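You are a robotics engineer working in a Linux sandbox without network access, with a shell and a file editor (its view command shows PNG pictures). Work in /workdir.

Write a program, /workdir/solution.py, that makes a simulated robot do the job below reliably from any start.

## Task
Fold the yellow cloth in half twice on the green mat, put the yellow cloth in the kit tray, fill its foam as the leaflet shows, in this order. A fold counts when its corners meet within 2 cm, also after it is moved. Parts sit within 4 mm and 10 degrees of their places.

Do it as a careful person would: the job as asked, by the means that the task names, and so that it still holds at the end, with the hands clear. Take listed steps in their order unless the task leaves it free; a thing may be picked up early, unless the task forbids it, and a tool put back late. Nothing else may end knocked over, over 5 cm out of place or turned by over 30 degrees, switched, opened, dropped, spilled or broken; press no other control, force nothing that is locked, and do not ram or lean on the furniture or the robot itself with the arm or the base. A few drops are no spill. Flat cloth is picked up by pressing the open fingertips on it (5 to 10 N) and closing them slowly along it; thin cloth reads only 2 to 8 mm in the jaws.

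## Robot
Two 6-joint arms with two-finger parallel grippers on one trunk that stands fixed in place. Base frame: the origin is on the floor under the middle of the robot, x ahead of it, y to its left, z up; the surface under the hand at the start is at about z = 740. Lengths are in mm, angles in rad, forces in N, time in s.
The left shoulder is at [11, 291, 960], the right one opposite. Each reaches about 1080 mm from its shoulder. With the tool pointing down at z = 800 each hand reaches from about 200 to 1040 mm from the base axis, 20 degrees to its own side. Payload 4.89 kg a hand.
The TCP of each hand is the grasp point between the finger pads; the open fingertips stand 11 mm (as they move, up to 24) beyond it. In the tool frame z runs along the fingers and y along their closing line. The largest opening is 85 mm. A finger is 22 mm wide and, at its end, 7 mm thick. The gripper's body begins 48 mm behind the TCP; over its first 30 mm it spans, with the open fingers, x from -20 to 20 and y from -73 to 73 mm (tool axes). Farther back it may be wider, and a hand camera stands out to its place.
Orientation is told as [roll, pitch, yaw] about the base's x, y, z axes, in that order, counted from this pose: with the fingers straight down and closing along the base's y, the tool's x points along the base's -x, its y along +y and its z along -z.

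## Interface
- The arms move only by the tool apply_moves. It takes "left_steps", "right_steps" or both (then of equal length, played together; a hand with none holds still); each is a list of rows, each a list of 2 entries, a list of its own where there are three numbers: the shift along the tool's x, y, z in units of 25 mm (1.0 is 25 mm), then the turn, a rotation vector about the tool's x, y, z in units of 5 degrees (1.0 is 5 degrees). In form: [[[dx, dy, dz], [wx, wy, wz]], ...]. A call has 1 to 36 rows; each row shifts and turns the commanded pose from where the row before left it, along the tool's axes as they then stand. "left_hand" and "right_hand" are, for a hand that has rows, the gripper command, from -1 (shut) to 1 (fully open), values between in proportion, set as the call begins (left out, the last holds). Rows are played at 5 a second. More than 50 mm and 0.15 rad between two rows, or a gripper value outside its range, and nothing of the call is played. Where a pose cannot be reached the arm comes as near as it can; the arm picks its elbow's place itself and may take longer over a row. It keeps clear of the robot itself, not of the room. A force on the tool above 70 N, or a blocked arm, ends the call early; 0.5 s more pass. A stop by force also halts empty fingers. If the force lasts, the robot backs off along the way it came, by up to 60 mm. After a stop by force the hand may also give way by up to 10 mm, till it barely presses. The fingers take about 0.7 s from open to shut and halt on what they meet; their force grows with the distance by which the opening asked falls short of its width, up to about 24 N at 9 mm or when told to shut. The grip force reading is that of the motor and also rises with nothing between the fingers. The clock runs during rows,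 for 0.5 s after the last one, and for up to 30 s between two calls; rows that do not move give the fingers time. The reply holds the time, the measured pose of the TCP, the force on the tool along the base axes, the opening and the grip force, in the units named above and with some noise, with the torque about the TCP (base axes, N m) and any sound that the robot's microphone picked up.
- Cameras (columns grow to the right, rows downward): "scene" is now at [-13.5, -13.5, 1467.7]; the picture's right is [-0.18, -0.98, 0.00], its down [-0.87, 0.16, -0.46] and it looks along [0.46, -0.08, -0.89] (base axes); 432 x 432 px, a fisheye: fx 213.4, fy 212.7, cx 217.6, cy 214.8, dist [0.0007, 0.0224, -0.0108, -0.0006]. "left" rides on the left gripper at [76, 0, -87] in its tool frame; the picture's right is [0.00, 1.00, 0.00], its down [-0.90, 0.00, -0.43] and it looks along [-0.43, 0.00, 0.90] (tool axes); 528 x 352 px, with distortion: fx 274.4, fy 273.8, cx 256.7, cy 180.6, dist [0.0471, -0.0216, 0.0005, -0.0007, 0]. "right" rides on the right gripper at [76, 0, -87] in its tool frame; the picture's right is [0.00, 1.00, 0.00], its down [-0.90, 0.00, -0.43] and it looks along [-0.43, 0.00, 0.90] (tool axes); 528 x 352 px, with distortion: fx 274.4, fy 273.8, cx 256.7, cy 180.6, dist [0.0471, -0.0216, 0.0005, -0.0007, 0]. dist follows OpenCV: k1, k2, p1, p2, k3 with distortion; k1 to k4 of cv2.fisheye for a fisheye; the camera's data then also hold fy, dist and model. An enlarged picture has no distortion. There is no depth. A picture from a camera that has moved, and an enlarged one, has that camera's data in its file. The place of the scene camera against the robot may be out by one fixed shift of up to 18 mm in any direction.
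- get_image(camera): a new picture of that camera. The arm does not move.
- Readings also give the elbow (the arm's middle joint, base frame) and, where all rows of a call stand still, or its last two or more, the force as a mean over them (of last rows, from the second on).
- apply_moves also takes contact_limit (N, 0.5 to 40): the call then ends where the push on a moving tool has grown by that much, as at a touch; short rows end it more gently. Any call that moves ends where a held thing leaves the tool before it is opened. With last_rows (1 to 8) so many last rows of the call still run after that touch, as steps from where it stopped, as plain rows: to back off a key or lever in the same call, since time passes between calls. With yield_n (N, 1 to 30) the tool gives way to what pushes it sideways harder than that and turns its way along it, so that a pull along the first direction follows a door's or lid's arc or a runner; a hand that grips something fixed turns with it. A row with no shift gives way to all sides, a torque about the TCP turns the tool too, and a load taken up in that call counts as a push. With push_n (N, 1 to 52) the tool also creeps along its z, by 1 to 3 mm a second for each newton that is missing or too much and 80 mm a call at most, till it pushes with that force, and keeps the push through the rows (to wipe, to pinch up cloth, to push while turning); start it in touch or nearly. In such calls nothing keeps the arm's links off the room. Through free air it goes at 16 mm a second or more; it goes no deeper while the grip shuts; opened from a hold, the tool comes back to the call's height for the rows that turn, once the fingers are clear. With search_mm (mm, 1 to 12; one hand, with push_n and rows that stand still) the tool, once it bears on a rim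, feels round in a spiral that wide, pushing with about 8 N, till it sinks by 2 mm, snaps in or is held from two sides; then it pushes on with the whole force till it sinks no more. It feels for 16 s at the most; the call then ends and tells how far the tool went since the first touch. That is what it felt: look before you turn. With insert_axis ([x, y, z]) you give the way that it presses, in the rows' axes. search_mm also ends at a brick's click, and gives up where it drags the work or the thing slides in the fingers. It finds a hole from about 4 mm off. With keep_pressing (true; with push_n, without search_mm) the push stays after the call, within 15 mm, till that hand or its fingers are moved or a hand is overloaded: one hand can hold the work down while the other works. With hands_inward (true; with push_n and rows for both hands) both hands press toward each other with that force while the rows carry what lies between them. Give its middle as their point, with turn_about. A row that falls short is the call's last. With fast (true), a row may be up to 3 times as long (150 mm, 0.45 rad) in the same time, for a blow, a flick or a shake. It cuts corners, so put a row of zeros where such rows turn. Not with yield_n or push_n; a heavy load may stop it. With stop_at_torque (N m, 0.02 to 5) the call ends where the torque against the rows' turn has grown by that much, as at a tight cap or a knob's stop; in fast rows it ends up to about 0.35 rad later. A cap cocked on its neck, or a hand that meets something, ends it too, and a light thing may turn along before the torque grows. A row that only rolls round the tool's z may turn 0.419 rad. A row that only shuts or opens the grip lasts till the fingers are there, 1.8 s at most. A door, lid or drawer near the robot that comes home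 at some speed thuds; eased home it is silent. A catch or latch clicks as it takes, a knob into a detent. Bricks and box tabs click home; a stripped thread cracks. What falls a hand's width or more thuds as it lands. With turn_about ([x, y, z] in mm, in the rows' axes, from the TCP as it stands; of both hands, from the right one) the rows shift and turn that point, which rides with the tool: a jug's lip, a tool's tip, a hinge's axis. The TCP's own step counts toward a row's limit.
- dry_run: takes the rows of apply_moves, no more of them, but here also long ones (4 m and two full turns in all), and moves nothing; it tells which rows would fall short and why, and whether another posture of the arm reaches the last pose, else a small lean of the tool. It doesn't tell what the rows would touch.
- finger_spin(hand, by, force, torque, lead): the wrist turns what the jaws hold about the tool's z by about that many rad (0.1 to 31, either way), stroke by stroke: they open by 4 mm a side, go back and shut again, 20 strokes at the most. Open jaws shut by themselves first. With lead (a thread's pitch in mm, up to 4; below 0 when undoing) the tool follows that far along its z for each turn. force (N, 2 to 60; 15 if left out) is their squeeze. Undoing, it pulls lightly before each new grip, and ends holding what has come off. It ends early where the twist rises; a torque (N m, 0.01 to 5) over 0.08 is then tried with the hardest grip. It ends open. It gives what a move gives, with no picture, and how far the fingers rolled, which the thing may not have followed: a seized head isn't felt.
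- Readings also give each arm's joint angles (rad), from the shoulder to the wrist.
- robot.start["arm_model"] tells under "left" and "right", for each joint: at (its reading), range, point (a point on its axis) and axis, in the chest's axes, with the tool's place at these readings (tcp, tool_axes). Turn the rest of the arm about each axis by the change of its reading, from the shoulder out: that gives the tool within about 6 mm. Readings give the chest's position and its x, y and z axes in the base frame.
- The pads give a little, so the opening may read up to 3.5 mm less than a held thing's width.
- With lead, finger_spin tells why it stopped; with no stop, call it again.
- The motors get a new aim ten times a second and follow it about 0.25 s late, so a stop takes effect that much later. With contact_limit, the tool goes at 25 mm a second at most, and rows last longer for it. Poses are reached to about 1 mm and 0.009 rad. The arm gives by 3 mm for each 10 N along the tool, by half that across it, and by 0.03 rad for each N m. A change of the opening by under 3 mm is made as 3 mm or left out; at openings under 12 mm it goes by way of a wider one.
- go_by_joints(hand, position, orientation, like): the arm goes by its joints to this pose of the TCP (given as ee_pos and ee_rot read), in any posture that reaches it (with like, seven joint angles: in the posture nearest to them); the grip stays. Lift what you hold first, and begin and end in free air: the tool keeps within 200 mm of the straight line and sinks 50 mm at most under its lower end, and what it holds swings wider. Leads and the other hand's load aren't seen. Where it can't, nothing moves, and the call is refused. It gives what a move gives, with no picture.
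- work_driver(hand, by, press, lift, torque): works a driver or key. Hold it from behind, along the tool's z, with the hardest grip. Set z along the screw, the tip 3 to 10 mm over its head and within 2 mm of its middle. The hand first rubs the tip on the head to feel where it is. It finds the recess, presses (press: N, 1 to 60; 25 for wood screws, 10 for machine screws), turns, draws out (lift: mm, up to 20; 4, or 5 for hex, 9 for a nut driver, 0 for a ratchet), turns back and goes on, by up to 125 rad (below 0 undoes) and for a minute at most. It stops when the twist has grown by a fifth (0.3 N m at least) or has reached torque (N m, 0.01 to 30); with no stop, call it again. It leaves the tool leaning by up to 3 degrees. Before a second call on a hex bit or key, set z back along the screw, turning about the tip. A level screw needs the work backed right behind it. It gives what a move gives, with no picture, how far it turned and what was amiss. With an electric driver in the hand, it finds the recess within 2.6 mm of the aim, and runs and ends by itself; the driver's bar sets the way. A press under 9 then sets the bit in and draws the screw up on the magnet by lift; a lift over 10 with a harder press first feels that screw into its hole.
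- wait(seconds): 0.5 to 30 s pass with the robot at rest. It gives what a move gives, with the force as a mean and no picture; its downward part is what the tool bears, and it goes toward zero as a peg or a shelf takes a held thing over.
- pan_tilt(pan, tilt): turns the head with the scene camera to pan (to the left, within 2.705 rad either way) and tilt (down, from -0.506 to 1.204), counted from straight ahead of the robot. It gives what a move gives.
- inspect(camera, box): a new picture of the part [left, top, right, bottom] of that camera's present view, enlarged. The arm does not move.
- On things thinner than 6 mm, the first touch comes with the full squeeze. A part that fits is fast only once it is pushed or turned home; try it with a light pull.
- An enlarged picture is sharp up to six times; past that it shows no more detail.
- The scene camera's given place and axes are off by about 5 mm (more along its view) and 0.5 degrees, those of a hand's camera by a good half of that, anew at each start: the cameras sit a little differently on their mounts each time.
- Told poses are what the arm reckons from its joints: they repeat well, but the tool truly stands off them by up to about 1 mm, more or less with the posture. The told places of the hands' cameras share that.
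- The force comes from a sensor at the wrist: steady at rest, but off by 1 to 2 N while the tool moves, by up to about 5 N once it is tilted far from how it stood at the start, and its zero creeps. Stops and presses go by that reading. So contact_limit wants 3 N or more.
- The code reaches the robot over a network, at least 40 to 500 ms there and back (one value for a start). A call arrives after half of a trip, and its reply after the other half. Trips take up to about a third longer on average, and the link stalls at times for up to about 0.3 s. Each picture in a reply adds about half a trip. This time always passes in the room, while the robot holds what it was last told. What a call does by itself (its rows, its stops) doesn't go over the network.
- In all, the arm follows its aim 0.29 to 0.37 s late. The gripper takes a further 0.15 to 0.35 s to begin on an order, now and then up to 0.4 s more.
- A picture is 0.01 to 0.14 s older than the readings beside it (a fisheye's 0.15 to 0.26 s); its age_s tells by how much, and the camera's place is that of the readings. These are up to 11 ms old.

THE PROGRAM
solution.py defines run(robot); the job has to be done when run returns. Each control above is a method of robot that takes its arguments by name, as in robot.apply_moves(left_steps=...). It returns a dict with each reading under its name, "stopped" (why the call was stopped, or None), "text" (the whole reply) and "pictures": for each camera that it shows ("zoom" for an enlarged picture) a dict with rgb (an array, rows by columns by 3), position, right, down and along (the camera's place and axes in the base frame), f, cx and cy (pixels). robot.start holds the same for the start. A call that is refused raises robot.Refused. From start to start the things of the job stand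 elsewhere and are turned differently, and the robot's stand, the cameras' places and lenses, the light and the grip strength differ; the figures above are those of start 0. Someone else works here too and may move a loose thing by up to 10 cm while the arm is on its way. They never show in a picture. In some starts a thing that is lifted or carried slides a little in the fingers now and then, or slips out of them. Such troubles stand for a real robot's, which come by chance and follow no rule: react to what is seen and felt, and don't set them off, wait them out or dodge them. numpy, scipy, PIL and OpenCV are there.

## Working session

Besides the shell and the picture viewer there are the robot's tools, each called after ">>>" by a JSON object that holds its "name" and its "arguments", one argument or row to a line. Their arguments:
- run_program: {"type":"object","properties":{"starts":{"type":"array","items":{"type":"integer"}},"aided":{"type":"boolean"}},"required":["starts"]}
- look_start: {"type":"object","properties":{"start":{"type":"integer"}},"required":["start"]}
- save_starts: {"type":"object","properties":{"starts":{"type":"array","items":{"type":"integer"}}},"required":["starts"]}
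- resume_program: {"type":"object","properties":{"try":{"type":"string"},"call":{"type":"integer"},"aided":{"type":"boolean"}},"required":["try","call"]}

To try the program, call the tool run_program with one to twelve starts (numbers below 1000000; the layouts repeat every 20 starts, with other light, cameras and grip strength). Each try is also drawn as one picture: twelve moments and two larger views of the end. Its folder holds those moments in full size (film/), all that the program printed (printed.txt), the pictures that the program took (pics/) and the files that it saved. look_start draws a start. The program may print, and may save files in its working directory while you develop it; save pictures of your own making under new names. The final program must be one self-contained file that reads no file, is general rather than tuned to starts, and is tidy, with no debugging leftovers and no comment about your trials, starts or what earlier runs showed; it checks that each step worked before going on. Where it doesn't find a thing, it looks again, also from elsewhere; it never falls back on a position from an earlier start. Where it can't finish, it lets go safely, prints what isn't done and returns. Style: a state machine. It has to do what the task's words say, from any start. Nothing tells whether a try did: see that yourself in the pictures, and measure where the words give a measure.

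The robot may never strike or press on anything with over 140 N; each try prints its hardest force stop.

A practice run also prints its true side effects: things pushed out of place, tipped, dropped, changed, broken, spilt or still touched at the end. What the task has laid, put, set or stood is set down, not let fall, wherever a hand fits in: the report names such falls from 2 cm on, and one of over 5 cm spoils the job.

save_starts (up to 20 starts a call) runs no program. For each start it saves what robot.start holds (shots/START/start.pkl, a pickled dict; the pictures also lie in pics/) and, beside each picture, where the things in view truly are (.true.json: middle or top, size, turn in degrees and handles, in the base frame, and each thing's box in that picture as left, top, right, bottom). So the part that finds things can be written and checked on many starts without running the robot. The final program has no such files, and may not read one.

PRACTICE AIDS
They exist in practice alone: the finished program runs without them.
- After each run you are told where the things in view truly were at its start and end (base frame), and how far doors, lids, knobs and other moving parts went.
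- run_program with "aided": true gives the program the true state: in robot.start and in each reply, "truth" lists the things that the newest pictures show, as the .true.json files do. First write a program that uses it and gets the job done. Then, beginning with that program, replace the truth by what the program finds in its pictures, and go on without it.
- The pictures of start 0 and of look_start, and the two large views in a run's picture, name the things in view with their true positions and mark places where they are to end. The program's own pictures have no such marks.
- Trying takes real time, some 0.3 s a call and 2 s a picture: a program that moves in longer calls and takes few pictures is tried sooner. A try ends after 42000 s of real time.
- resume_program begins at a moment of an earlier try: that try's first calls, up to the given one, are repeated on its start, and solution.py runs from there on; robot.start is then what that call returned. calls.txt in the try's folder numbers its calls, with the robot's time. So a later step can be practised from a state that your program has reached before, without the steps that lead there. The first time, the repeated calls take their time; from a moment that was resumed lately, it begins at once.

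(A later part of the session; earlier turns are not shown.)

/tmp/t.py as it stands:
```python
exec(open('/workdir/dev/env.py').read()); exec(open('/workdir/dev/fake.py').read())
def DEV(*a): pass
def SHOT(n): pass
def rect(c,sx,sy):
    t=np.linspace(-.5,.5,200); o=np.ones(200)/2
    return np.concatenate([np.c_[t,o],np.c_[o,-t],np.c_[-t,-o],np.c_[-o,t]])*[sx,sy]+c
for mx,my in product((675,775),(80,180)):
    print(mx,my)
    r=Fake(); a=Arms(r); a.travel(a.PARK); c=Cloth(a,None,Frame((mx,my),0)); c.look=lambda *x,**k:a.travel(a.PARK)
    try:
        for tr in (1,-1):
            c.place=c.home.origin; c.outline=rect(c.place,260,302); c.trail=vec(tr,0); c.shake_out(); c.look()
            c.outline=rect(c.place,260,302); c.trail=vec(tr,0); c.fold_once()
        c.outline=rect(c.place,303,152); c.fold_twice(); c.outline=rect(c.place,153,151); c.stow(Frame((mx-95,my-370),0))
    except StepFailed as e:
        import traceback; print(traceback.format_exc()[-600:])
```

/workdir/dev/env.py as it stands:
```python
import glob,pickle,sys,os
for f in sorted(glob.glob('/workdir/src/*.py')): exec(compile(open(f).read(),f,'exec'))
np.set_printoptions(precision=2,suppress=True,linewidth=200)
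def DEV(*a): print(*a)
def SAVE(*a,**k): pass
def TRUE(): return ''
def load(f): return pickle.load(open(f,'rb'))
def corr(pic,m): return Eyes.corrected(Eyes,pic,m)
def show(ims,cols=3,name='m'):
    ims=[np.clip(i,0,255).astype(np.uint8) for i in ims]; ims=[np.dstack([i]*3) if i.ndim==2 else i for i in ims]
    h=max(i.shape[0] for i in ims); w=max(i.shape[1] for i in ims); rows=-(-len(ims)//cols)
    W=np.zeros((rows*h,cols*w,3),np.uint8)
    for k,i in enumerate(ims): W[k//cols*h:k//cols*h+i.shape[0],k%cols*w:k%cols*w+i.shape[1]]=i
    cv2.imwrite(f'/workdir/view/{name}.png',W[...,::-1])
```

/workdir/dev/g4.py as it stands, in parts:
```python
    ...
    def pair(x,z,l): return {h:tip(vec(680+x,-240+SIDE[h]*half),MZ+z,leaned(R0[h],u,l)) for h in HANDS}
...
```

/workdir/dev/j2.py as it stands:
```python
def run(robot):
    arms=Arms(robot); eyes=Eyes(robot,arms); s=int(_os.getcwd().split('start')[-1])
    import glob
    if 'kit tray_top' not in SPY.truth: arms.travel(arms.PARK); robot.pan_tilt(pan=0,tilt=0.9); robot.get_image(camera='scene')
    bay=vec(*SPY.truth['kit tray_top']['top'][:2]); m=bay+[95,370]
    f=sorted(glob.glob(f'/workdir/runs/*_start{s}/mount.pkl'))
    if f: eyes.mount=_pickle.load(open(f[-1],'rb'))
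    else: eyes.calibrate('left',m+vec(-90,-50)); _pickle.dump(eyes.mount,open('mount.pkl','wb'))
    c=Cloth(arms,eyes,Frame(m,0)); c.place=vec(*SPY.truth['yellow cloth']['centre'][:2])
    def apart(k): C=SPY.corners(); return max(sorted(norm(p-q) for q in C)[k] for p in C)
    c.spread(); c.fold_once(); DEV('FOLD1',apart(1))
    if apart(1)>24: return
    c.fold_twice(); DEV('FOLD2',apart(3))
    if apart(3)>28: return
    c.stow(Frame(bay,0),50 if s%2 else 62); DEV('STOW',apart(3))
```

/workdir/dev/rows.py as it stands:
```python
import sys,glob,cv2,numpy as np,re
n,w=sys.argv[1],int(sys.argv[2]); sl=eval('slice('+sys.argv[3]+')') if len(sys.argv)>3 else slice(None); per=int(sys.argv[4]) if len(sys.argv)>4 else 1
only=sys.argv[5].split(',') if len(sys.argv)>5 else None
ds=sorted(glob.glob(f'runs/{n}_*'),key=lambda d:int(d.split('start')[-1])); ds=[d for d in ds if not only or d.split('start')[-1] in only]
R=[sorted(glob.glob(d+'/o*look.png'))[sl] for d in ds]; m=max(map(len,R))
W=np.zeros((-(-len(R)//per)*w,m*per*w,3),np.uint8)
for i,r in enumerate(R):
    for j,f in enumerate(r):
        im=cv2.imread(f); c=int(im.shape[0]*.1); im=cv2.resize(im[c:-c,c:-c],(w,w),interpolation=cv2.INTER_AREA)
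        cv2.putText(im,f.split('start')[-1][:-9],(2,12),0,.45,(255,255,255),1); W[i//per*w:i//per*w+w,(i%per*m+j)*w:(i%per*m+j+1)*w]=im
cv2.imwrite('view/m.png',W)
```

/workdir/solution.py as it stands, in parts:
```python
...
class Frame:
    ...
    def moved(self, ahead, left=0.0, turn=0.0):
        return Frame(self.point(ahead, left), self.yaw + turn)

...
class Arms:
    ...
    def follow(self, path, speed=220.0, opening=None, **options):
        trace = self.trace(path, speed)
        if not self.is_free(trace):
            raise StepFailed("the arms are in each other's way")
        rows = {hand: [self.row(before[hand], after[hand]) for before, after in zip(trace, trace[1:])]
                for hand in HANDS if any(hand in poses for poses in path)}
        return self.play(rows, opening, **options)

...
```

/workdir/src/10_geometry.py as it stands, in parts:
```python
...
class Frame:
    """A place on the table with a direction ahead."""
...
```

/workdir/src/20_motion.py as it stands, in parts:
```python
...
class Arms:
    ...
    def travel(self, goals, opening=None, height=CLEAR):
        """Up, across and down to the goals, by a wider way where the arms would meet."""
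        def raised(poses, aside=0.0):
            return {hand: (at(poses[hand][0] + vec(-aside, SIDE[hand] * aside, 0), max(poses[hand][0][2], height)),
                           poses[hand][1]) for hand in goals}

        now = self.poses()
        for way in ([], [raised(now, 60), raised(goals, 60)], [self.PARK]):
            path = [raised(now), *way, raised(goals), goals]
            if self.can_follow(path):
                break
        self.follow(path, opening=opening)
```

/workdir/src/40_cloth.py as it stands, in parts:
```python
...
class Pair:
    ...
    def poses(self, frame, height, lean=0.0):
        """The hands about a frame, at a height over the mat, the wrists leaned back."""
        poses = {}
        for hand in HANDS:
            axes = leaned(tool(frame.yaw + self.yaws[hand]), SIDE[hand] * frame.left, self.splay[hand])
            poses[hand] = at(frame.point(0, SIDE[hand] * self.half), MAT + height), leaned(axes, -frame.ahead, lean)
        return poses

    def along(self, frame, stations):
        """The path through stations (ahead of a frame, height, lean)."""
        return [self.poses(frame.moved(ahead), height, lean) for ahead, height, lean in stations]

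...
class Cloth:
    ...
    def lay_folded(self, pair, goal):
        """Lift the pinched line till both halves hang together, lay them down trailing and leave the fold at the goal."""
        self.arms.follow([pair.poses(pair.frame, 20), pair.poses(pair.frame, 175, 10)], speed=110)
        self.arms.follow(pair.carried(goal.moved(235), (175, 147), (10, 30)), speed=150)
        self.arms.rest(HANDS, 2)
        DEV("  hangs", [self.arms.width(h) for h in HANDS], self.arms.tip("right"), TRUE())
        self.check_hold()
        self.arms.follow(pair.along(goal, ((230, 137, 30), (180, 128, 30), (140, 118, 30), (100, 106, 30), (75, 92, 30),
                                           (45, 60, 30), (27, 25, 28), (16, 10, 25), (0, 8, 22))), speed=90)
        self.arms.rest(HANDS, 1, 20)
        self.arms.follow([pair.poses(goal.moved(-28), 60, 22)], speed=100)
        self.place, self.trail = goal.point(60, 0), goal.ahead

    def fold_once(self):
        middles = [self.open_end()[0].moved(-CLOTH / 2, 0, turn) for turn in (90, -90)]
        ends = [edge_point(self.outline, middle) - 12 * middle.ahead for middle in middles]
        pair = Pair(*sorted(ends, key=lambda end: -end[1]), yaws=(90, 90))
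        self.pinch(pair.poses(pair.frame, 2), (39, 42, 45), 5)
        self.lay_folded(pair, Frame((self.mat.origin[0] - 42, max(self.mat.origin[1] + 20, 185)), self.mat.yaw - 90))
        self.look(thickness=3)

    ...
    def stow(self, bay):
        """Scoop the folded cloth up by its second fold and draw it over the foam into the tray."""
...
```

```bash
cd /workdir && python3 - <<'E'
import re
p='src/20_motion.py'; s=open(p).read()
s=s.replace('''        for way in ([], [raised(now, 60), raised(goals, 60)], [self.PARK]):
''','''        one_first = ([{hand: pose}] for hand, pose in raised(goals).items())
        for way in ([], [raised(now, 60), raised(goals, 60)], *one_first, [self.PARK]):
''')
open(p,'w').write(s)
p='src/40_cloth.py'; s=open(p).read()
s=s.replace("max(self.mat.origin[1] + 20, 185)","max(self.mat.origin[1], 180)")
open(p,'w').write(s)
p='dev/j2.py'; s=open(p).read()
s=s.replace("c.stow(Frame(bay,0),50 if s%2 else 62)","c.stow(Frame(bay,0))")
open(p,'w').write(s)
E
cp /tmp/t.py dev/t_cloth.py; python3 dev/t_cloth.py
```

```text
675 80
675 180
775 80
   REACH {'right'} [594.   216.99 919.9 ] ['<lambda>:9', 'travel:183', 'follow:153']
   REACH {'right'} [594.   216.99 919.9 ] ['<lambda>:9', 'travel:183', 'follow:153']
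775 180
   REACH {'right'} [594.   216.99 919.9 ] ['<lambda>:9', 'travel:183', 'follow:153']
   REACH {'right'} [594.   216.99 919.9 ] ['<lambda>:9', 'travel:183', 'follow:153']
```

```bash
cd /workdir && python3 - <<'E'
p='src/40_cloth.py'; s=open(p).read()
s=s.replace("self.arms.follow([pair.poses(goal.moved(-28), 60, 22)], speed=100)","self.arms.follow(pair.along(goal, ((-28, 60, 22), (-40, 120, 0))), speed=100)")
open(p,'w').write(s)
E
python3 dev/t_cloth.py; cat src/*.py dev/j2.py dev/wrap.py > solution.py; ls runs/*/mount.pkl; cat dev/see.sh dev/short.sh
```

```text
675 80
675 180
775 80
775 180
runs/034_start0/mount.pkl
runs/034_start7/mount.pkl
runs/035_start1/mount.pkl
runs/035_start2/mount.pkl
runs/035_start3/mount.pkl
runs/035_start4/mount.pkl
runs/035_start5/mount.pkl
runs/035_start6/mount.pkl
runs/039_start7/mount.pkl
runs/043_start7/mount.pkl
runs/044_start7/mount.pkl
runs/045_start7/mount.pkl
runs/046_start7/mount.pkl
runs/047_start7/mount.pkl
runs/048_start7/mount.pkl
runs/050_start10/mount.pkl
runs/050_start11/mount.pkl
runs/050_start12/mount.pkl
runs/050_start13/mount.pkl
runs/050_start14/mount.pkl
runs/050_start15/mount.pkl
runs/050_start8/mount.pkl
runs/050_start9/mount.pkl
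runs/078_start0/mount.pkl
runs/078_start1/mount.pkl
runs/078_start10/mount.pkl
runs/078_start11/mount.pkl
runs/078_start12/mount.pkl
runs/078_start2/mount.pkl
runs/078_start4/mount.pkl
runs/078_start6/mount.pkl
runs/078_start8/mount.pkl
runs/078_start9/mount.pkl
#!/bin/bash
# usage: see.sh cols width [how many runs]
date +%H:%M; f=""
for n in $(ls runs | cut -d_ -f1 | uniq | tail -${3:-1}); do cat runs/${n}_*/res.txt | grep -v pressed; grep -hi "reach\|STOP\|sound" runs/${n}_*/log.txt | cut -c1-160; f="$f $(ls runs/${n}_*/o*.png | grep -v o00[0-5]_look)"; done
python3 dev/mont.py $1 $2 $f
#!/bin/bash
n=${1:-$(ls runs | tail -1 | cut -d_ -f1)}
for d in $(ls -d runs/${n}_* | sort -V); do echo "== ${d#runs/}"; grep -v "edges\|hangs\|laid\|over\|calibrate\| mat \|pressed" $d/res.txt | sed -e 's/\[\[.*//; s/\[array.*)\]//; s/left/l/g; s/right/r/g' | tr -d "'" | cut -c1-90 | tr -s ' ' | tr '\n' ';'; echo; done
```

>>> {"name": "run_program", "arguments": {
  "starts": [0,1,2,3,5,6,7,10,13,14],
  "aided": true
}}

```text
start 0: the program ran to its end; ended at 358 s after 171 calls; force stops 0; side effects: none; picture: runs/091_start0/film.png
truly, at the start (base frame, mm): yellow cloth middle [771.0, 245.0, 759.0], its own corners [[745.0, 285.0, 748.0], [690.0, 237.0, 745.0], [881.0, 188.0, 745.0], [884.0, 318.0, 745.0]], 31% lying open; green mat top [775.0, 180.0, 744.0], turned 90.0 degrees; kit tray top [680.0, -190.0, 744.0], turned -90.0 degrees; blue spray bottle middle [791.0, -335.0, 789.0], turned -42.0 degrees; red primer bottle middle [868.0, -366.0, 774.0], turned -27.0 degrees; green wax tube middle [481.0, -212.0, 780.0], turned 6.0 degrees; pocket squeegee middle [609.0, -345.0, 789.0], turned -90.0 degrees; felt block middle [708.0, -438.0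, 770.0], turned 129.0 degrees; kit tray middle [730.0, -190.0, 755.0], turned -90.0 degrees
truly, at the end (base frame, mm): yellow cloth middle [698.0, 103.0, 746.0], its own corners [[652.0, 253.0, 745.0], [637.0, -29.0, 751.0], [823.0, -42.0, 757.0], [834.0, 250.0, 745.0]], 81% lying open; green mat top [775.0, 180.0, 744.0], turned 90.0 degrees; kit tray top [680.0, -190.0, 744.0], turned -90.0 degrees; blue spray bottle middle [791.0, -335.0, 789.0], turned -42.0 degrees; green wax tube middle [481.0, -212.0, 780.0], turned 6.0 degrees; pocket squeegee middle [609.0, -345.0, 789.0], turned -90.0 degrees; felt block middle [708.0, -438.0, 770.0], turned 129.0 degrees; kit tray middle [730.0, -190.0, 755.0], turned -90.0 degrees

start 1: the program ran to its end; ended at 382 s after 157 calls; force stops 0; side effects: none; picture: runs/091_start1/film.png
truly, at the start (base frame, mm): yellow cloth middle [739.0, 270.0, 762.0], its own corners [[701.0, 306.0, 745.0], [654.0, 249.0, 745.0], [836.0, 223.0, 745.0], [853.0, 340.0, 745.0]], 34% lying open; green mat top [725.0, 180.0, 744.0], turned 90.0 degrees; kit tray top [630.0, -190.0, 744.0], turned -90.0 degrees; blue spray bottle middle [658.0, -406.0, 789.0], turned -98.0 degrees; red primer bottle middle [781.0, -449.0, 774.0], turned 80.0 degrees; green wax tube middle [827.0, -351.0, 780.0], turned 20.0 degrees; pocket squeegee middle [559.0, -345.0, 789.0], turned -90.0 degrees; felt block middle [478.0, -296.0, 770.0], turned 130.0 degrees; kit tray middle [680.0, -190.0, 755.0], turned -90.0 degrees
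truly, at the end (base frame, mm): yellow cloth middle [669.0, 101.0, 746.0], its own corners [[623.0, 254.0, 747.0], [611.0, -25.0, 752.0], [793.0, -51.0, 745.0], [806.0, 243.0, 745.0]], 79% lying open; green mat top [725.0, 180.0, 744.0], turned 90.0 degrees; kit tray top [630.0, -190.0, 744.0], turned -90.0 degrees; blue spray bottle middle [658.0, -406.0, 789.0], turned -98.0 degrees; pocket squeegee middle [559.0, -345.0, 789.0], turned -90.0 degrees; felt block middle [478.0, -296.0, 770.0], turned 130.0 degrees; kit tray middle [680.0, -190.0, 755.0], turned -90.0 degrees

start 2: the program ran to its end; ended at 385 s after 166 calls; force stops 0; side effects: none; picture: runs/091_start2/film.png
truly, at the start (base frame, mm): yellow cloth middle [789.0, 172.0, 758.0], its own corners [[770.0, 223.0, 749.0], [709.0, 186.0, 745.0], [861.0, 69.0, 745.0], [906.0, 220.0, 746.0]], 37% lying open; green mat top [725.0, 180.0, 744.0], turned 90.0 degrees; kit tray top [630.0, -190.0, 744.0], turned -90.0 degrees; blue spray bottle middle [625.0, -346.0, 789.0], turned 179.0 degrees; red primer bottle middle [770.0, -385.0, 774.0], turned 57.0 degrees; green wax tube middle [443.0, -239.0, 780.0], turned 16.0 degrees; pocket squeegee middle [559.0, -345.0, 789.0], turned -90.0 degrees; felt block middle [677.0, -472.0, 770.0], turned -126.0 degrees; kit tray middle [680.0, -190.0, 755.0], turned -90.0 degrees
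truly, at the end (base frame, mm): yellow cloth middle [644.0, 66.0, 749.0], its own corners [[708.0, -6.0, 766.0], [701.0, 8.0, 745.0], [695.0, -13.0, 745.0], [717.0, 10.0, 754.0]], 26% lying open; green mat top [725.0, 180.0, 744.0], turned 90.0 degrees; kit tray top [630.0, -190.0, 744.0], turned -90.0 degrees; blue spray bottle middle [625.0, -346.0, 789.0], turned 179.0 degrees; red primer bottle middle [770.0, -385.0, 774.0], turned 57.0 degrees; green wax tube middle [443.0, -239.0, 780.0], turned 16.0 degrees; pocket squeegee middle [559.0, -345.0, 789.0], turned -90.0 degrees; felt block middle [677.0, -472.0, 770.0], turned -126.0 degrees; kit tray middle [680.0, -190.0, 755.0], turned -90.0 degrees

start 3: the program ran to its end; ended at 406 s after 182 calls; force stops 0; side effects: none; picture: runs/091_start3/film.png
truly, at the start (base frame, mm): yellow cloth middle [759.0, 264.0, 759.0], its own corners [[721.0, 332.0, 761.0], [681.0, 264.0, 745.0], [849.0, 171.0, 746.0], [891.0, 317.0, 745.0]], 32% lying open; green mat top [725.0, 180.0, 744.0], turned 90.0 degrees; kit tray top [630.0, -190.0, 744.0], turned -90.0 degrees; blue spray bottle middle [647.0, -431.0, 789.0], turned -131.0 degrees; red primer bottle middle [664.0, -379.0, 774.0], turned -6.0 degrees; green wax tube middle [808.0, -374.0, 780.0], turned 58.0 degrees; pocket squeegee middle [559.0, -345.0, 789.0], turned -90.0 degrees; felt block middle [470.0, -422.0, 770.0], turned -134.0 degrees; kit tray middle [680.0, -190.0, 755.0], turned -90.0 degrees
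truly, at the end (base frame, mm): yellow cloth middle [645.0, 67.0, 750.0], its own corners [[711.0, -13.0, 754.0], [714.0, 2.0, 745.0], [720.0, 26.0, 745.0], [701.0, -1.0, 753.0]], 27% lying open; green mat top [725.0, 180.0, 744.0], turned 90.0 degrees; kit tray top [630.0, -190.0, 744.0], turned -90.0 degrees; blue spray bottle middle [647.0, -431.0, 789.0], turned -131.0 degrees; red primer bottle middle [664.0, -379.0, 774.0], turned -6.0 degrees; green wax tube middle [808.0, -374.0, 780.0], turned 58.0 degrees; pocket squeegee middle [559.0, -345.0, 789.0], turned -90.0 degrees; felt block middle [470.0, -422.0, 770.0], turned -134.0 degrees; kit tray middle [680.0, -190.0, 755.0], turned -90.0 degrees

start 5: the program ran to its end; ended at 275 s after 128 calls; force stops 0; side effects: none; picture: runs/091_start5/film.png
truly, at the start (base frame, mm): yellow cloth middle [641.0, 194.0, 760.0], its own corners [[595.0, 226.0, 758.0], [568.0, 159.0, 745.0], [759.0, 144.0, 745.0], [742.0, 298.0, 747.0]], 32% lying open; green mat top [675.0, 180.0, 744.0], turned 90.0 degrees; kit tray top [580.0, -190.0, 744.0], turned -90.0 degrees; blue spray bottle middle [681.0, -410.0, 789.0], turned -118.0 degrees; red primer bottle middle [617.0, -355.0, 774.0], turned 105.0 degrees; green wax tube middle [765.0, -371.0, 780.0], turned 141.0 degrees; pocket squeegee middle [509.0, -345.0, 789.0], turned -90.0 degrees; felt block middle [578.0, -460.0, 770.0], turned -22.0 degrees; kit tray middle [630.0, -190.0, 755.0], turned -90.0 degrees
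truly, at the end (base frame, mm): yellow cloth middle [593.0, 69.0, 752.0], its own corners [[664.0, -11.0, 755.0], [661.0, -5.0, 745.0], [628.0, 31.0, 751.0], [671.0, 21.0, 747.0]], 27% lying open; green mat top [675.0, 180.0, 744.0], turned 90.0 degrees; kit tray top [580.0, -190.0, 744.0], turned -90.0 degrees; blue spray bottle middle [681.0, -410.0, 789.0], turned -118.0 degrees; red primer bottle middle [617.0, -355.0, 774.0], turned 105.0 degrees; green wax tube middle [765.0, -371.0, 780.0], turned 141.0 degrees; pocket squeegee middle [509.0, -345.0, 789.0], turned -90.0 degrees; felt block middle [578.0, -460.0, 770.0], turned -22.0 degrees; kit tray middle [630.0, -190.0, 755.0], turned -90.0 degrees; cleaning kit leaflet middle [919.0, -301.0, 873.0], turned -91.0 degrees

start 6: the program ran to its end; ended at 478 s after 201 calls; force stops 0; side effects: none; picture: runs/091_start6/film.png
truly, at the start (base frame, mm): yellow cloth middle [854.0, 152.0, 758.0], its own corners [[821.0, 198.0, 749.0], [773.0, 145.0, 745.0], [957.0, 91.0, 745.0], [954.0, 240.0, 747.0]], 35% lying open; green mat top [775.0, 80.0, 744.0], turned 90.0 degrees; kit tray top [680.0, -290.0, 744.0], turned -90.0 degrees; blue spray bottle middle [806.0, -470.0, 789.0], turned -100.0 degrees; red primer bottle middle [874.0, -468.0, 774.0], turned 58.0 degrees; green wax tube middle [722.0, -473.0, 780.0], turned -132.0 degrees; pocket squeegee middle [609.0, -445.0, 789.0], turned -90.0 degrees; felt block middle [862.0, -530.0, 770.0], turned -168.0 degrees; kit tray middle [730.0, -290.0, 755.0], turned -90.0 degrees
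truly, at the end (base frame, mm): yellow cloth middle [681.0, -288.0, 748.0], its own corners [[752.0, -365.0, 754.0], [748.0, -363.0, 745.0], [739.0, -361.0, 745.0], [751.0, -349.0, 753.0]], 27% lying open; green mat top [775.0, 80.0, 744.0], turned 90.0 degrees; kit tray top [680.0, -290.0, 744.0], turned -90.0 degrees; blue spray bottle middle [806.0, -470.0, 789.0], turned -100.0 degrees; red primer bottle middle [874.0, -468.0, 774.0], turned 58.0 degrees; green wax tube middle [722.0, -473.0, 780.0], turned -132.0 degrees; pocket squeegee middle [609.0, -445.0, 789.0], turned -90.0 degrees; felt block middle [862.0, -530.0, 770.0], turned -168.0 degrees; kit tray middle [730.0, -290.0, 755.0], turned -90.0 degrees; cleaning kit leaflet middle [1014.0, -390.0, 873.0], turned -90.0 degrees
truly, parts that move: mailer right inner wall turns from 90 (shut) to 0 (open) degrees: 0 at the start, 0 to 0 on the way, 0 at the end

start 7: the program ran to its end; ended at 324 s after 162 calls; force stops 0; side effects: none; picture: runs/091_start7/film.png
truly, at the start (base frame, mm): yellow cloth middle [765.0, 146.0, 757.0], its own corners [[730.0, 194.0, 753.0], [685.0, 139.0, 745.0], [878.0, 97.0, 745.0], [870.0, 256.0, 746.0]], 40% lying open; green mat top [775.0, 130.0, 744.0], turned 90.0 degrees; kit tray top [680.0, -240.0, 744.0], turned -90.0 degrees; blue spray bottle middle [670.0, -499.0, 789.0], turned -94.0 degrees; red primer bottle middle [824.0, -427.0, 774.0], turned 78.0 degrees; green wax tube middle [504.0, -442.0, 780.0], turned 160.0 degrees; pocket squeegee middle [609.0, -395.0, 789.0], turned -90.0 degrees; felt block middle [756.0, -433.0, 770.0], turned 24.0 degrees; kit tray middle [730.0, -240.0, 755.0], turned -90.0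 degrees
truly, at the end (base frame, mm): yellow cloth middle [701.0, 57.0, 746.0], its own corners [[653.0, 205.0, 745.0], [641.0, -79.0, 749.0], [835.0, -91.0, 745.0], [836.0, 205.0, 745.0]], 82% lying open; green mat top [775.0, 130.0, 744.0], turned 90.0 degrees; kit tray top [680.0, -240.0, 744.0], turned -90.0 degrees; blue spray bottle middle [670.0, -499.0, 789.0], turned -94.0 degrees; green wax tube middle [504.0, -442.0, 780.0], turned 160.0 degrees; pocket squeegee middle [609.0, -395.0, 789.0], turned -90.0 degrees; felt block middle [756.0, -433.0, 770.0], turned 24.0 degrees; kit tray middle [730.0, -240.0, 755.0], turned -90.0 degrees

start 10: the program ran to its end; ended at 315 s after 139 calls; force stops 0; side effects: none; picture: runs/091_start10/film.png
truly, at the start (base frame, mm): yellow cloth middle [765.0, 160.0, 759.0], its own corners [[732.0, 224.0, 764.0], [683.0, 152.0, 745.0], [863.0, 86.0, 745.0], [898.0, 235.0, 745.0]], 36% lying open; green mat top [725.0, 130.0, 744.0], turned 90.0 degrees; kit tray top [630.0, -240.0, 744.0], turned -90.0 degrees; blue spray bottle middle [762.0, -516.0, 789.0], turned 160.0 degrees; red primer bottle middle [791.0, -411.0, 774.0], turned -31.0 degrees; green wax tube middle [669.0, -463.0, 780.0], turned -139.0 degrees; pocket squeegee middle [559.0, -395.0, 789.0], turned -90.0 degrees; felt block middle [852.0, -409.0, 770.0], turned 109.0 degrees; kit tray middle [680.0, -240.0, 755.0], turned -90.0 degrees
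truly, at the end (base frame, mm): yellow cloth middle [625.0, -236.0, 748.0], its own corners [[702.0, -303.0, 752.0], [692.0, -314.0, 745.0], [687.0, -315.0, 745.0], [697.0, -276.0, 750.0]], 27% lying open; green mat top [725.0, 130.0, 744.0], turned 90.0 degrees; kit tray top [630.0, -240.0, 744.0], turned -90.0 degrees; blue spray bottle middle [762.0, -516.0, 789.0], turned 160.0 degrees; red primer bottle middle [791.0, -411.0, 774.0], turned -31.0 degrees; green wax tube middle [669.0, -463.0, 780.0], turned -139.0 degrees; pocket squeegee middle [559.0, -395.0, 789.0], turned -90.0 degrees; felt block middle [852.0, -409.0, 770.0], turned 109.0 degrees; kit tray middle [680.0, -240.0, 755.0], turned -90.0 degrees; cleaning kit leaflet middle [984.0, -335.0, 873.0], turned -90.0 degrees

start 13: the program ran to its end; ended at 330 s after 153 calls; force stops 0; side effects: none; picture: runs/091_start13/film.png
truly, at the start (base frame, mm): yellow cloth middle [730.0, 157.0, 758.0], its own corners [[719.0, 199.0, 748.0], [652.0, 179.0, 745.0], [799.0, 52.0, 746.0], [872.0, 191.0, 746.0]], 34% lying open; kit tray top [630.0, -190.0, 744.0], turned -90.0 degrees; blue spray bottle middle [454.0, -323.0, 789.0], turned 55.0 degrees; red primer bottle middle [794.0, -337.0, 774.0], turned -56.0 degrees; green wax tube middle [622.0, -387.0, 780.0], turned 159.0 degrees; pocket squeegee middle [559.0, -345.0, 789.0], turned -90.0 degrees; felt block middle [703.0, -481.0, 770.0], turned -176.0 degrees; kit tray middle [680.0, -190.0, 755.0], turned -90.0 degrees; cleaning kit leaflet middle [976.0, -302.0, 873.0], turned -92.0 degrees
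truly, at the end (base frame, mm): yellow cloth middle [693.0, 99.0, 746.0], its own corners [[548.0, 243.0, 745.0], [567.0, -50.0, 745.0], [777.0, -48.0, 745.0], [762.0, 245.0, 745.0]], 84% lying open; green mat top [725.0, 180.0, 744.0], turned 90.0 degrees; kit tray top [630.0, -190.0, 744.0], turned -90.0 degrees; kit tray middle [680.0, -190.0, 755.0], turned -90.0 degrees; cleaning kit leaflet middle [976.0, -302.0, 873.0], turned -92.0 degrees

start 14: the program ran to its end; ended at 461 s after 207 calls; force stops 0; side effects: none; picture: runs/091_start14/film.png
truly, at the start (base frame, mm): yellow cloth middle [714.0, 109.0, 760.0], its own corners [[697.0, 148.0, 745.0], [634.0, 105.0, 745.0], [799.0, 46.0, 745.0], [840.0, 180.0, 751.0]], 30% lying open; kit tray top [580.0, -290.0, 744.0], turned -90.0 degrees; blue spray bottle middle [605.0, -432.0, 789.0], turned -65.0 degrees; red primer bottle middle [592.0, -530.0, 774.0], turned -5.0 degrees; green wax tube middle [385.0, -352.0, 780.0], turned -111.0 degrees; pocket squeegee middle [509.0, -445.0, 789.0], turned -90.0 degrees; felt block middle [701.0, -470.0, 770.0], turned -167.0 degrees; kit tray middle [630.0, -290.0, 755.0], turned -90.0 degrees
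truly, at the end (base frame, mm): yellow cloth middle [580.0, -288.0, 748.0], its own corners [[652.0, -365.0, 755.0], [648.0, -358.0, 745.0], [638.0, -360.0, 745.0], [647.0, -350.0, 760.0]], 27% lying open; green mat top [675.0, 80.0, 744.0], turned 90.0 degrees; kit tray top [580.0, -290.0, 744.0], turned -90.0 degrees; blue spray bottle middle [605.0, -432.0, 789.0], turned -65.0 degrees; green wax tube middle [385.0, -352.0, 780.0], turned -111.0 degrees; pocket squeegee middle [509.0, -445.0, 789.0], turned -90.0 degrees; kit tray middle [630.0, -290.0, 755.0], turned -90.0 degrees; cleaning kit leaflet middle [908.0, -405.0, 873.0], turned -90.0 degrees
```

```bash
cd /workdir; bash dev/short.sh 091; python3 dev/rows.py 091 200
```

```text
== 091_start0
3 look 27276 [225. 161.] -8.6 ;15 take {l: (6.4, 8.2)} ;21 look 25828 [245. 162.] 0.0 ;34 take {l: (2.3, 23.8), r: (2.8, 24.0)} ;36 gap 227 1.0 [2.3, 2.8] ;42 look 65588 [256. 285.] 5.6 ;57 take {l: (2.8, 3.4), r: (0.0, 19.1)} ;72 take {r: (2.1, 23.0)} ;74 gap 266 -1.0 [2.8, 2.1] ;80 look 65833 [242. 302.] 0.0 ;94 take {l: (2.3, 23.9), r: (5.3, 24.1)} ;96 gap 247 1.0 [2.3, 2.1] ;102 look 73846 [256. 298.] 0.27545836567878723 ;117 take {l: (2.3, 24.0), r: (2.3, 23.6)} ;119 gap 276 -1.0 [2.3, 2.3] ;125 look 71477 [243. 306.] 0.641343891620636 ;141 take {l: (2.3, 23.8), r: (2.3, 23.7)} ;143 gap 273 1.0 [2.3, 2.3] ;149 look 72729 [257. 300.] 1.3 ;166 take {l: (2.3, 23.9), r: (3.9, 3.8)} ;168 gap 278 -1.0 [2.3, 2.3] ;171 FAILED the cloth does not lie open;
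== 091_start1
3 look 30356 [239. 170.] -9.0 ;19 take {l: (9.2, 22.7)} ;25 look 30002 [248. 161.] 7.8 ;37 take {l: (2.4, 22.3), r: (3.7, 23.0)} ;39 gap 231 1.0 [2.4, 3.1] ;45 look 66258 [253. 285.] 5.7 ;61 take {l: (2.4, 22.5), r: (4.4, 2.7)} ;63 gap 265 -1.0 [2.4, 2.7] ;69 look 67360 [245. 301.] -2.1 ;86 take {l: (2.4, 22.5), r: (2.0, 22.6)} ;88 gap 245 1.0 [2.4, 2.0] ;94 look 75748 [259. 305.] -0.20389556884765625 ;106 take {l: (2.4, 22.9), r: (8.2, 22.0)} ;108 gap 272 -1.0 [2.4, 3.1] ;114 look 68274 [241. 300.] -3.8 ;129 take {l: (3.1, 2.6), r: (2.4, 23.0)} ;131 gap 276 1.0 [2.4, 2.4] ;137 look 76356 [259. 308.] 0.3720453083515167 ;152 take {l: (2.4, 22.2), r: (8.2, 21.0)} ;154 gap 274 -1.0 [2.4, 3.1] ;157 FAILED the cloth does not lie open;
== 091_start2
3 look 33078 [234. 176.] -27.4 ;17 take {l: (0.0, 19.3), r: (4.1, 3.0)} ;32 take {l: (3.6, 23.6)} ;34 gap 191 1.0 [3.6, 2.9] ;40 look 56446 [268. 255.] 12.6 ;53 take {l: (6.5, 10.0), r: (2.9, 4.5)} ;55 gap 226 -1.0 [1.9, 2.4] ;61 look 72103 [263. 297.] -4.2 ;76 take {l: (2.4, 24.2), r: (2.4, 23.7)} ;78 gap 279 1.0 [2.4, 2.4] ;84 look 75555 [258. 308.] -0.4835052490234375 ;99 take {l: (2.4, 23.2), r: (2.4, 23.1)} ;101 gap 275 -1.0 [2.4, 2.4] ;107 look 73816 [256. 307.] 2.1 ;107 widths 292.4 [301, 300, 299, 301];118 take {l: (2.4, 23.6), r: (2.9, 5.0)} ;127 look 45100 [304. 154.] 0.0 ;127 FOLD1 14.9;140 take {r: (2.4, 23.1)} ;157 take {l: (1.9, 23.2), r: (2.4, 23.9)} ;166 look 22724 [155. 157.] -2.8 ;166 FOLD2 33.1;
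== 091_start3
3 look 28091 [231. 155.] -14.0 ;21 take {l: (5.5, 37.9)} ;27 look 27292 [233. 161.] 4.7 ;42 take {l: (3.1, 37.7), r: (2.4, 37.9)} ;44 gap 168 1.0 [2.9, 2.4] ;50 look 52408 [276. 227.] 0.0 ;67 take {l: (1.9, 37.6), r: (3.1, 4.6)} ;69 gap 205 -1.0 [1.9, 3.6] ;75 look 67986 [272. 291.] -7.6 ;90 take {l: (2.4, 38.2), r: (2.9, 4.8)} ;92 gap 280 1.0 [2.4, 2.9] ;98 look 72614 [254. 307.] 0.0 ;118 take {l: (7.7, 29.6), r: (3.6, 4.1)} ;120 gap 269 -1.0 [2.9, 2.9] ;126 look 71166 [247. 302.] 2.2 ;126 widths 292.6 [297, 297, 295, 300];135 take {l: (2.4, 37.6), r: (2.4, 38.1)} ;144 look 45438 [307. 153.] -0.23197174072265625 ;144 FOLD1 22.8;159 take {r: (2.4, 38.0)} ;173 take {l: (1.9, 37.5), r: (1.9, 38.0)} ;182 look 22119 [155. 153.] -1.8 ;182 FOLD2 41.0;
== 091_start5
3 look 27234 [226. 164.] 5.2 ;16 take {l: (2.6, 28.7), r: (3.5, 4.2)} ;18 gap 234 1.0 [2.6, 2.6] ;24 look 67223 [256. 295.] 4.1 ;39 take {l: (2.6, 28.3), r: (2.6, 29.5)} ;41 gap 260 -1.0 [2.6, 2.6] ;47 look 71194 [260. 297.] 0.4735080897808075 ;47 widths 294.3 [296, 293, 287, 286];63 take {l: (2.6, 28.3), r: (2.6, 28.8)} ;65 gap 273 1.0 [2.6, 2.6] ;71 look 75273 [257. 304.] -0.2229461669921875 ;71 widths 293.0 [299, 295, 294, 297];82 take {l: (2.6, 28.8), r: (3.2, 3.3)} ;91 look 44524 [305. 151.] -0.23197174072265625 ;91 FOLD1 9.9;105 take {r: (2.6, 29.0)} ;119 take {l: (1.9, 28.8), r: (2.6, 29.4)} ;128 look 22872 [158. 160.] 2.1 ;128 FOLD2 55.5;
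== 091_start6
3 look 30290 [225. 187.] -15.9 ;13 take {l: (6.3, 15.5)} ;19 look 29665 [258. 160.] 14.0 ;33 take {l: (3.3, 3.0), r: (2.6, 24.5)} ;35 gap 228 1.0 [2.6, 2.6] ;41 look 66508 [257. 292.] 4.2 ;55 take {l: (2.3, 24.6), r: (2.3, 25.1)} ;57 gap 273 -1.0 [2.3, 2.3] ;63 look 70656 [242. 305.] 0.8126515746116638 ;77 take {l: (2.3, 24.9), r: (2.3, 24.9)} ;79 gap 279 1.0 [2.3, 2.3] ;85 look 73278 [254. 307.] 0.2689923048019409 ;101 take {l: (2.3, 24.9), r: (2.3, 24.8)} ;103 gap 276 -1.0 [2.3, 2.3] ;109 look 71268 [242. 306.] 0.8012873530387878 ;124 take {l: (2.3, 25.3), r: (3.3, 2.9)} ;126 gap 278 1.0 [2.3, 2.3] ;132 look 74152 [257. 308.] 2.3 ;132 widths 293.6 [299, 299, 299, 304];144 take {l: (2.3, 24.6), r: (3.3, 3.6)} ;153 look 44679 [301. 152.] 0.0 ;153 FOLD1 11.6;166 take {r: (2.3, 24.7)} ;180 take {l: (2.0, 24.8), r: (2.3, 24.9)} ;189 look 22752 [151. 161.] 0.0 ;189 FOLD2 25.4;193 shut [2.0, 3.3] ;201 look 22708 [156. 155.] -1.4 ;201 STOW 18.8;
== 091_start7
3 look 35219 [240. 204.] -14.0 ;19 take {l: (8.1, 25.7)} ;25 look 31194 [242. 185.] 18.9 ;39 take {l: (2.3, 30.7), r: (2.3, 30.5)} ;41 gap 223 1.0 [2.3, 2.3] ;47 look 65612 [257. 284.] 3.4 ;65 take {l: (2.3, 30.5), r: (2.3, 30.8)} ;67 gap 276 -1.0 [2.3, 2.3] ;73 look 70282 [241. 304.] 0.22557277977466583 ;88 take {l: (2.3, 30.3), r: (3.1, 3.6)} ;90 gap 279 1.0 [2.3, 2.3] ;96 look 72844 [255. 305.] 0.5256345868110657 ;110 take {l: (2.3, 31.0), r: (2.3, 31.0)} ;112 gap 276 -1.0 [2.3, 2.3] ;118 look 71236 [242. 305.] 0.21220560371875763 ;134 take {l: (2.3, 31.1), r: (3.1, 3.5)} ;136 gap 278 1.0 [2.3, 2.3] ;142 look 73698 [257. 308.] 1.3 ;157 take {l: (2.3, 31.0), r: (2.3, 30.9)} ;159 gap 277 -1.0 [2.3, 2.3] ;162 FAILED the cloth does not lie open;
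== 091_start10
3 look 33467 [246. 170.] 0.0 ;15 take {l: (2.4, 33.2), r: (3.3, 32.6)} ;17 gap 244 1.0 [2.4, 2.9] ;23 look 72288 [266. 295.] 0.0 ;38 take {l: (3.3, 4.1), r: (2.4, 33.4)} ;40 gap 274 -1.0 [2.4, 2.4] ;46 look 76298 [257. 308.] 0.4034847021102905 ;62 take {l: (2.4, 32.8), r: (2.4, 32.6)} ;64 gap 276 1.0 [2.4, 2.4] ;70 look 76417 [258. 307.] -0.6295928955078125 ;70 widths 296.0 [301, 299, 298, 299];82 take {l: (2.4, 32.6), r: (2.4, 33.0)} ;91 look 45014 [307. 152.] 0.0 ;91 FOLD1 8.7;105 take {r: (2.4, 33.0)} ;118 take {l: (2.0, 32.9), r: (2.4, 32.3)} ;127 look 22804 [153. 157.] 0.0 ;127 FOLD2 22.1;131 shut [2.4, 2.9] ;139 look 23394 [155. 170.] 1.9 ;139 STOW 40.6;
== 091_start13
3 look 30398 [248. 161.] -19.5 ;16 take {l: (2.3, 32.7), r: (4.3, 7.1)} ;18 gap 231 1.0 [2.3, 4.1] ;24 look 66860 [252. 287.] 5.9 ;39 take {l: (2.3, 32.2), r: (2.3, 33.1)} ;41 gap 275 -1.0 [2.3, 2.3] ;47 look 70640 [243. 305.] 0.21064528822898865 ;59 take {l: (2.3, 32.2), r: (2.3, 32.7)} ;61 gap 274 1.0 [2.3, 2.3] ;67 look 75139 [258. 301.] 0.0 ;67 widths 295.0 [299, 297, 294, 292];81 take {l: (2.3, 32.4), r: (2.3, 33.0)} ;83 gap 278 -1.0 [2.3, 2.3] ;89 look 71343 [242. 304.] 0.4121927320957184 ;103 take {l: (2.3, 32.4), r: (4.3, 3.1)} ;105 gap 275 1.0 [2.3, 2.3] ;111 look 73856 [258. 301.] 1.6 ;111 widths 294.6 [300, 297, 293, 298];125 take {l: (2.3, 32.9), r: (2.3, 33.2)} ;127 gap 277 -1.0 [2.3, 2.3] ;133 look 71188 [242. 304.] 0.0 ;148 take {l: (2.9, 4.8), r: (2.3, 33.2)} ;150 gap 273 1.0 [2.9, 2.3] ;153 FAILED the cloth does not lie open;
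== 091_start14
3 look 26291 [244. 154.] 0.0 ;15 take {l: (2.4, 19.9), r: (7.1, 14.2)} ;17 gap 221 1.0 [2.4, 4.1] ;23 look 63836 [265. 281.] 5.7 ;38 take {l: (2.4, 19.9), r: (4.1, 19.4)} ;40 gap 256 -1.0 [2.4, 3.7] ;46 look 69560 [260. 290.] -3.2 ;60 take {l: (2.4, 19.8), r: (2.4, 20.2)} ;62 gap 267 1.0 [2.4, 2.4] ;68 look 72464 [256. 305.] 2.1 ;83 take {l: (2.4, 19.8), r: (10.5, 19.2)} ;85 gap 272 -1.0 [2.4, 10.5] ;91 look 72313 [255. 309.] -4.8 ;108 take {l: (3.1, 2.0), r: (2.4, 20.1)} ;110 gap 277 1.0 [2.4, 2.4] ;116 look 72597 [258. 306.] 1.4 ;133 take {l: (2.4, 20.2), r: (10.5, 17.5)} ;135 gap 274 -1.0 [2.4, 9.9] ;141 look 71599 [255. 307.] -3.9 ;141 widths 293.0 [299, 298, 298, 300];153 take {l: (2.4, 19.7), r: (2.4, 19.4)} ;162 look 44636 [302. 152.] 0.4677102863788605 ;162 FOLD1 13.0;175 take {r: (3.1, 2.1)} ;189 take {l: (2.4, 4.0), r: (2.4, 19.9)} ;198 look 22586 [154. 154.] -1.7 ;198 FOLD2 22.0;202 shut [2.4, 2.4] ;207 FAILED the arms are in each others way;
```

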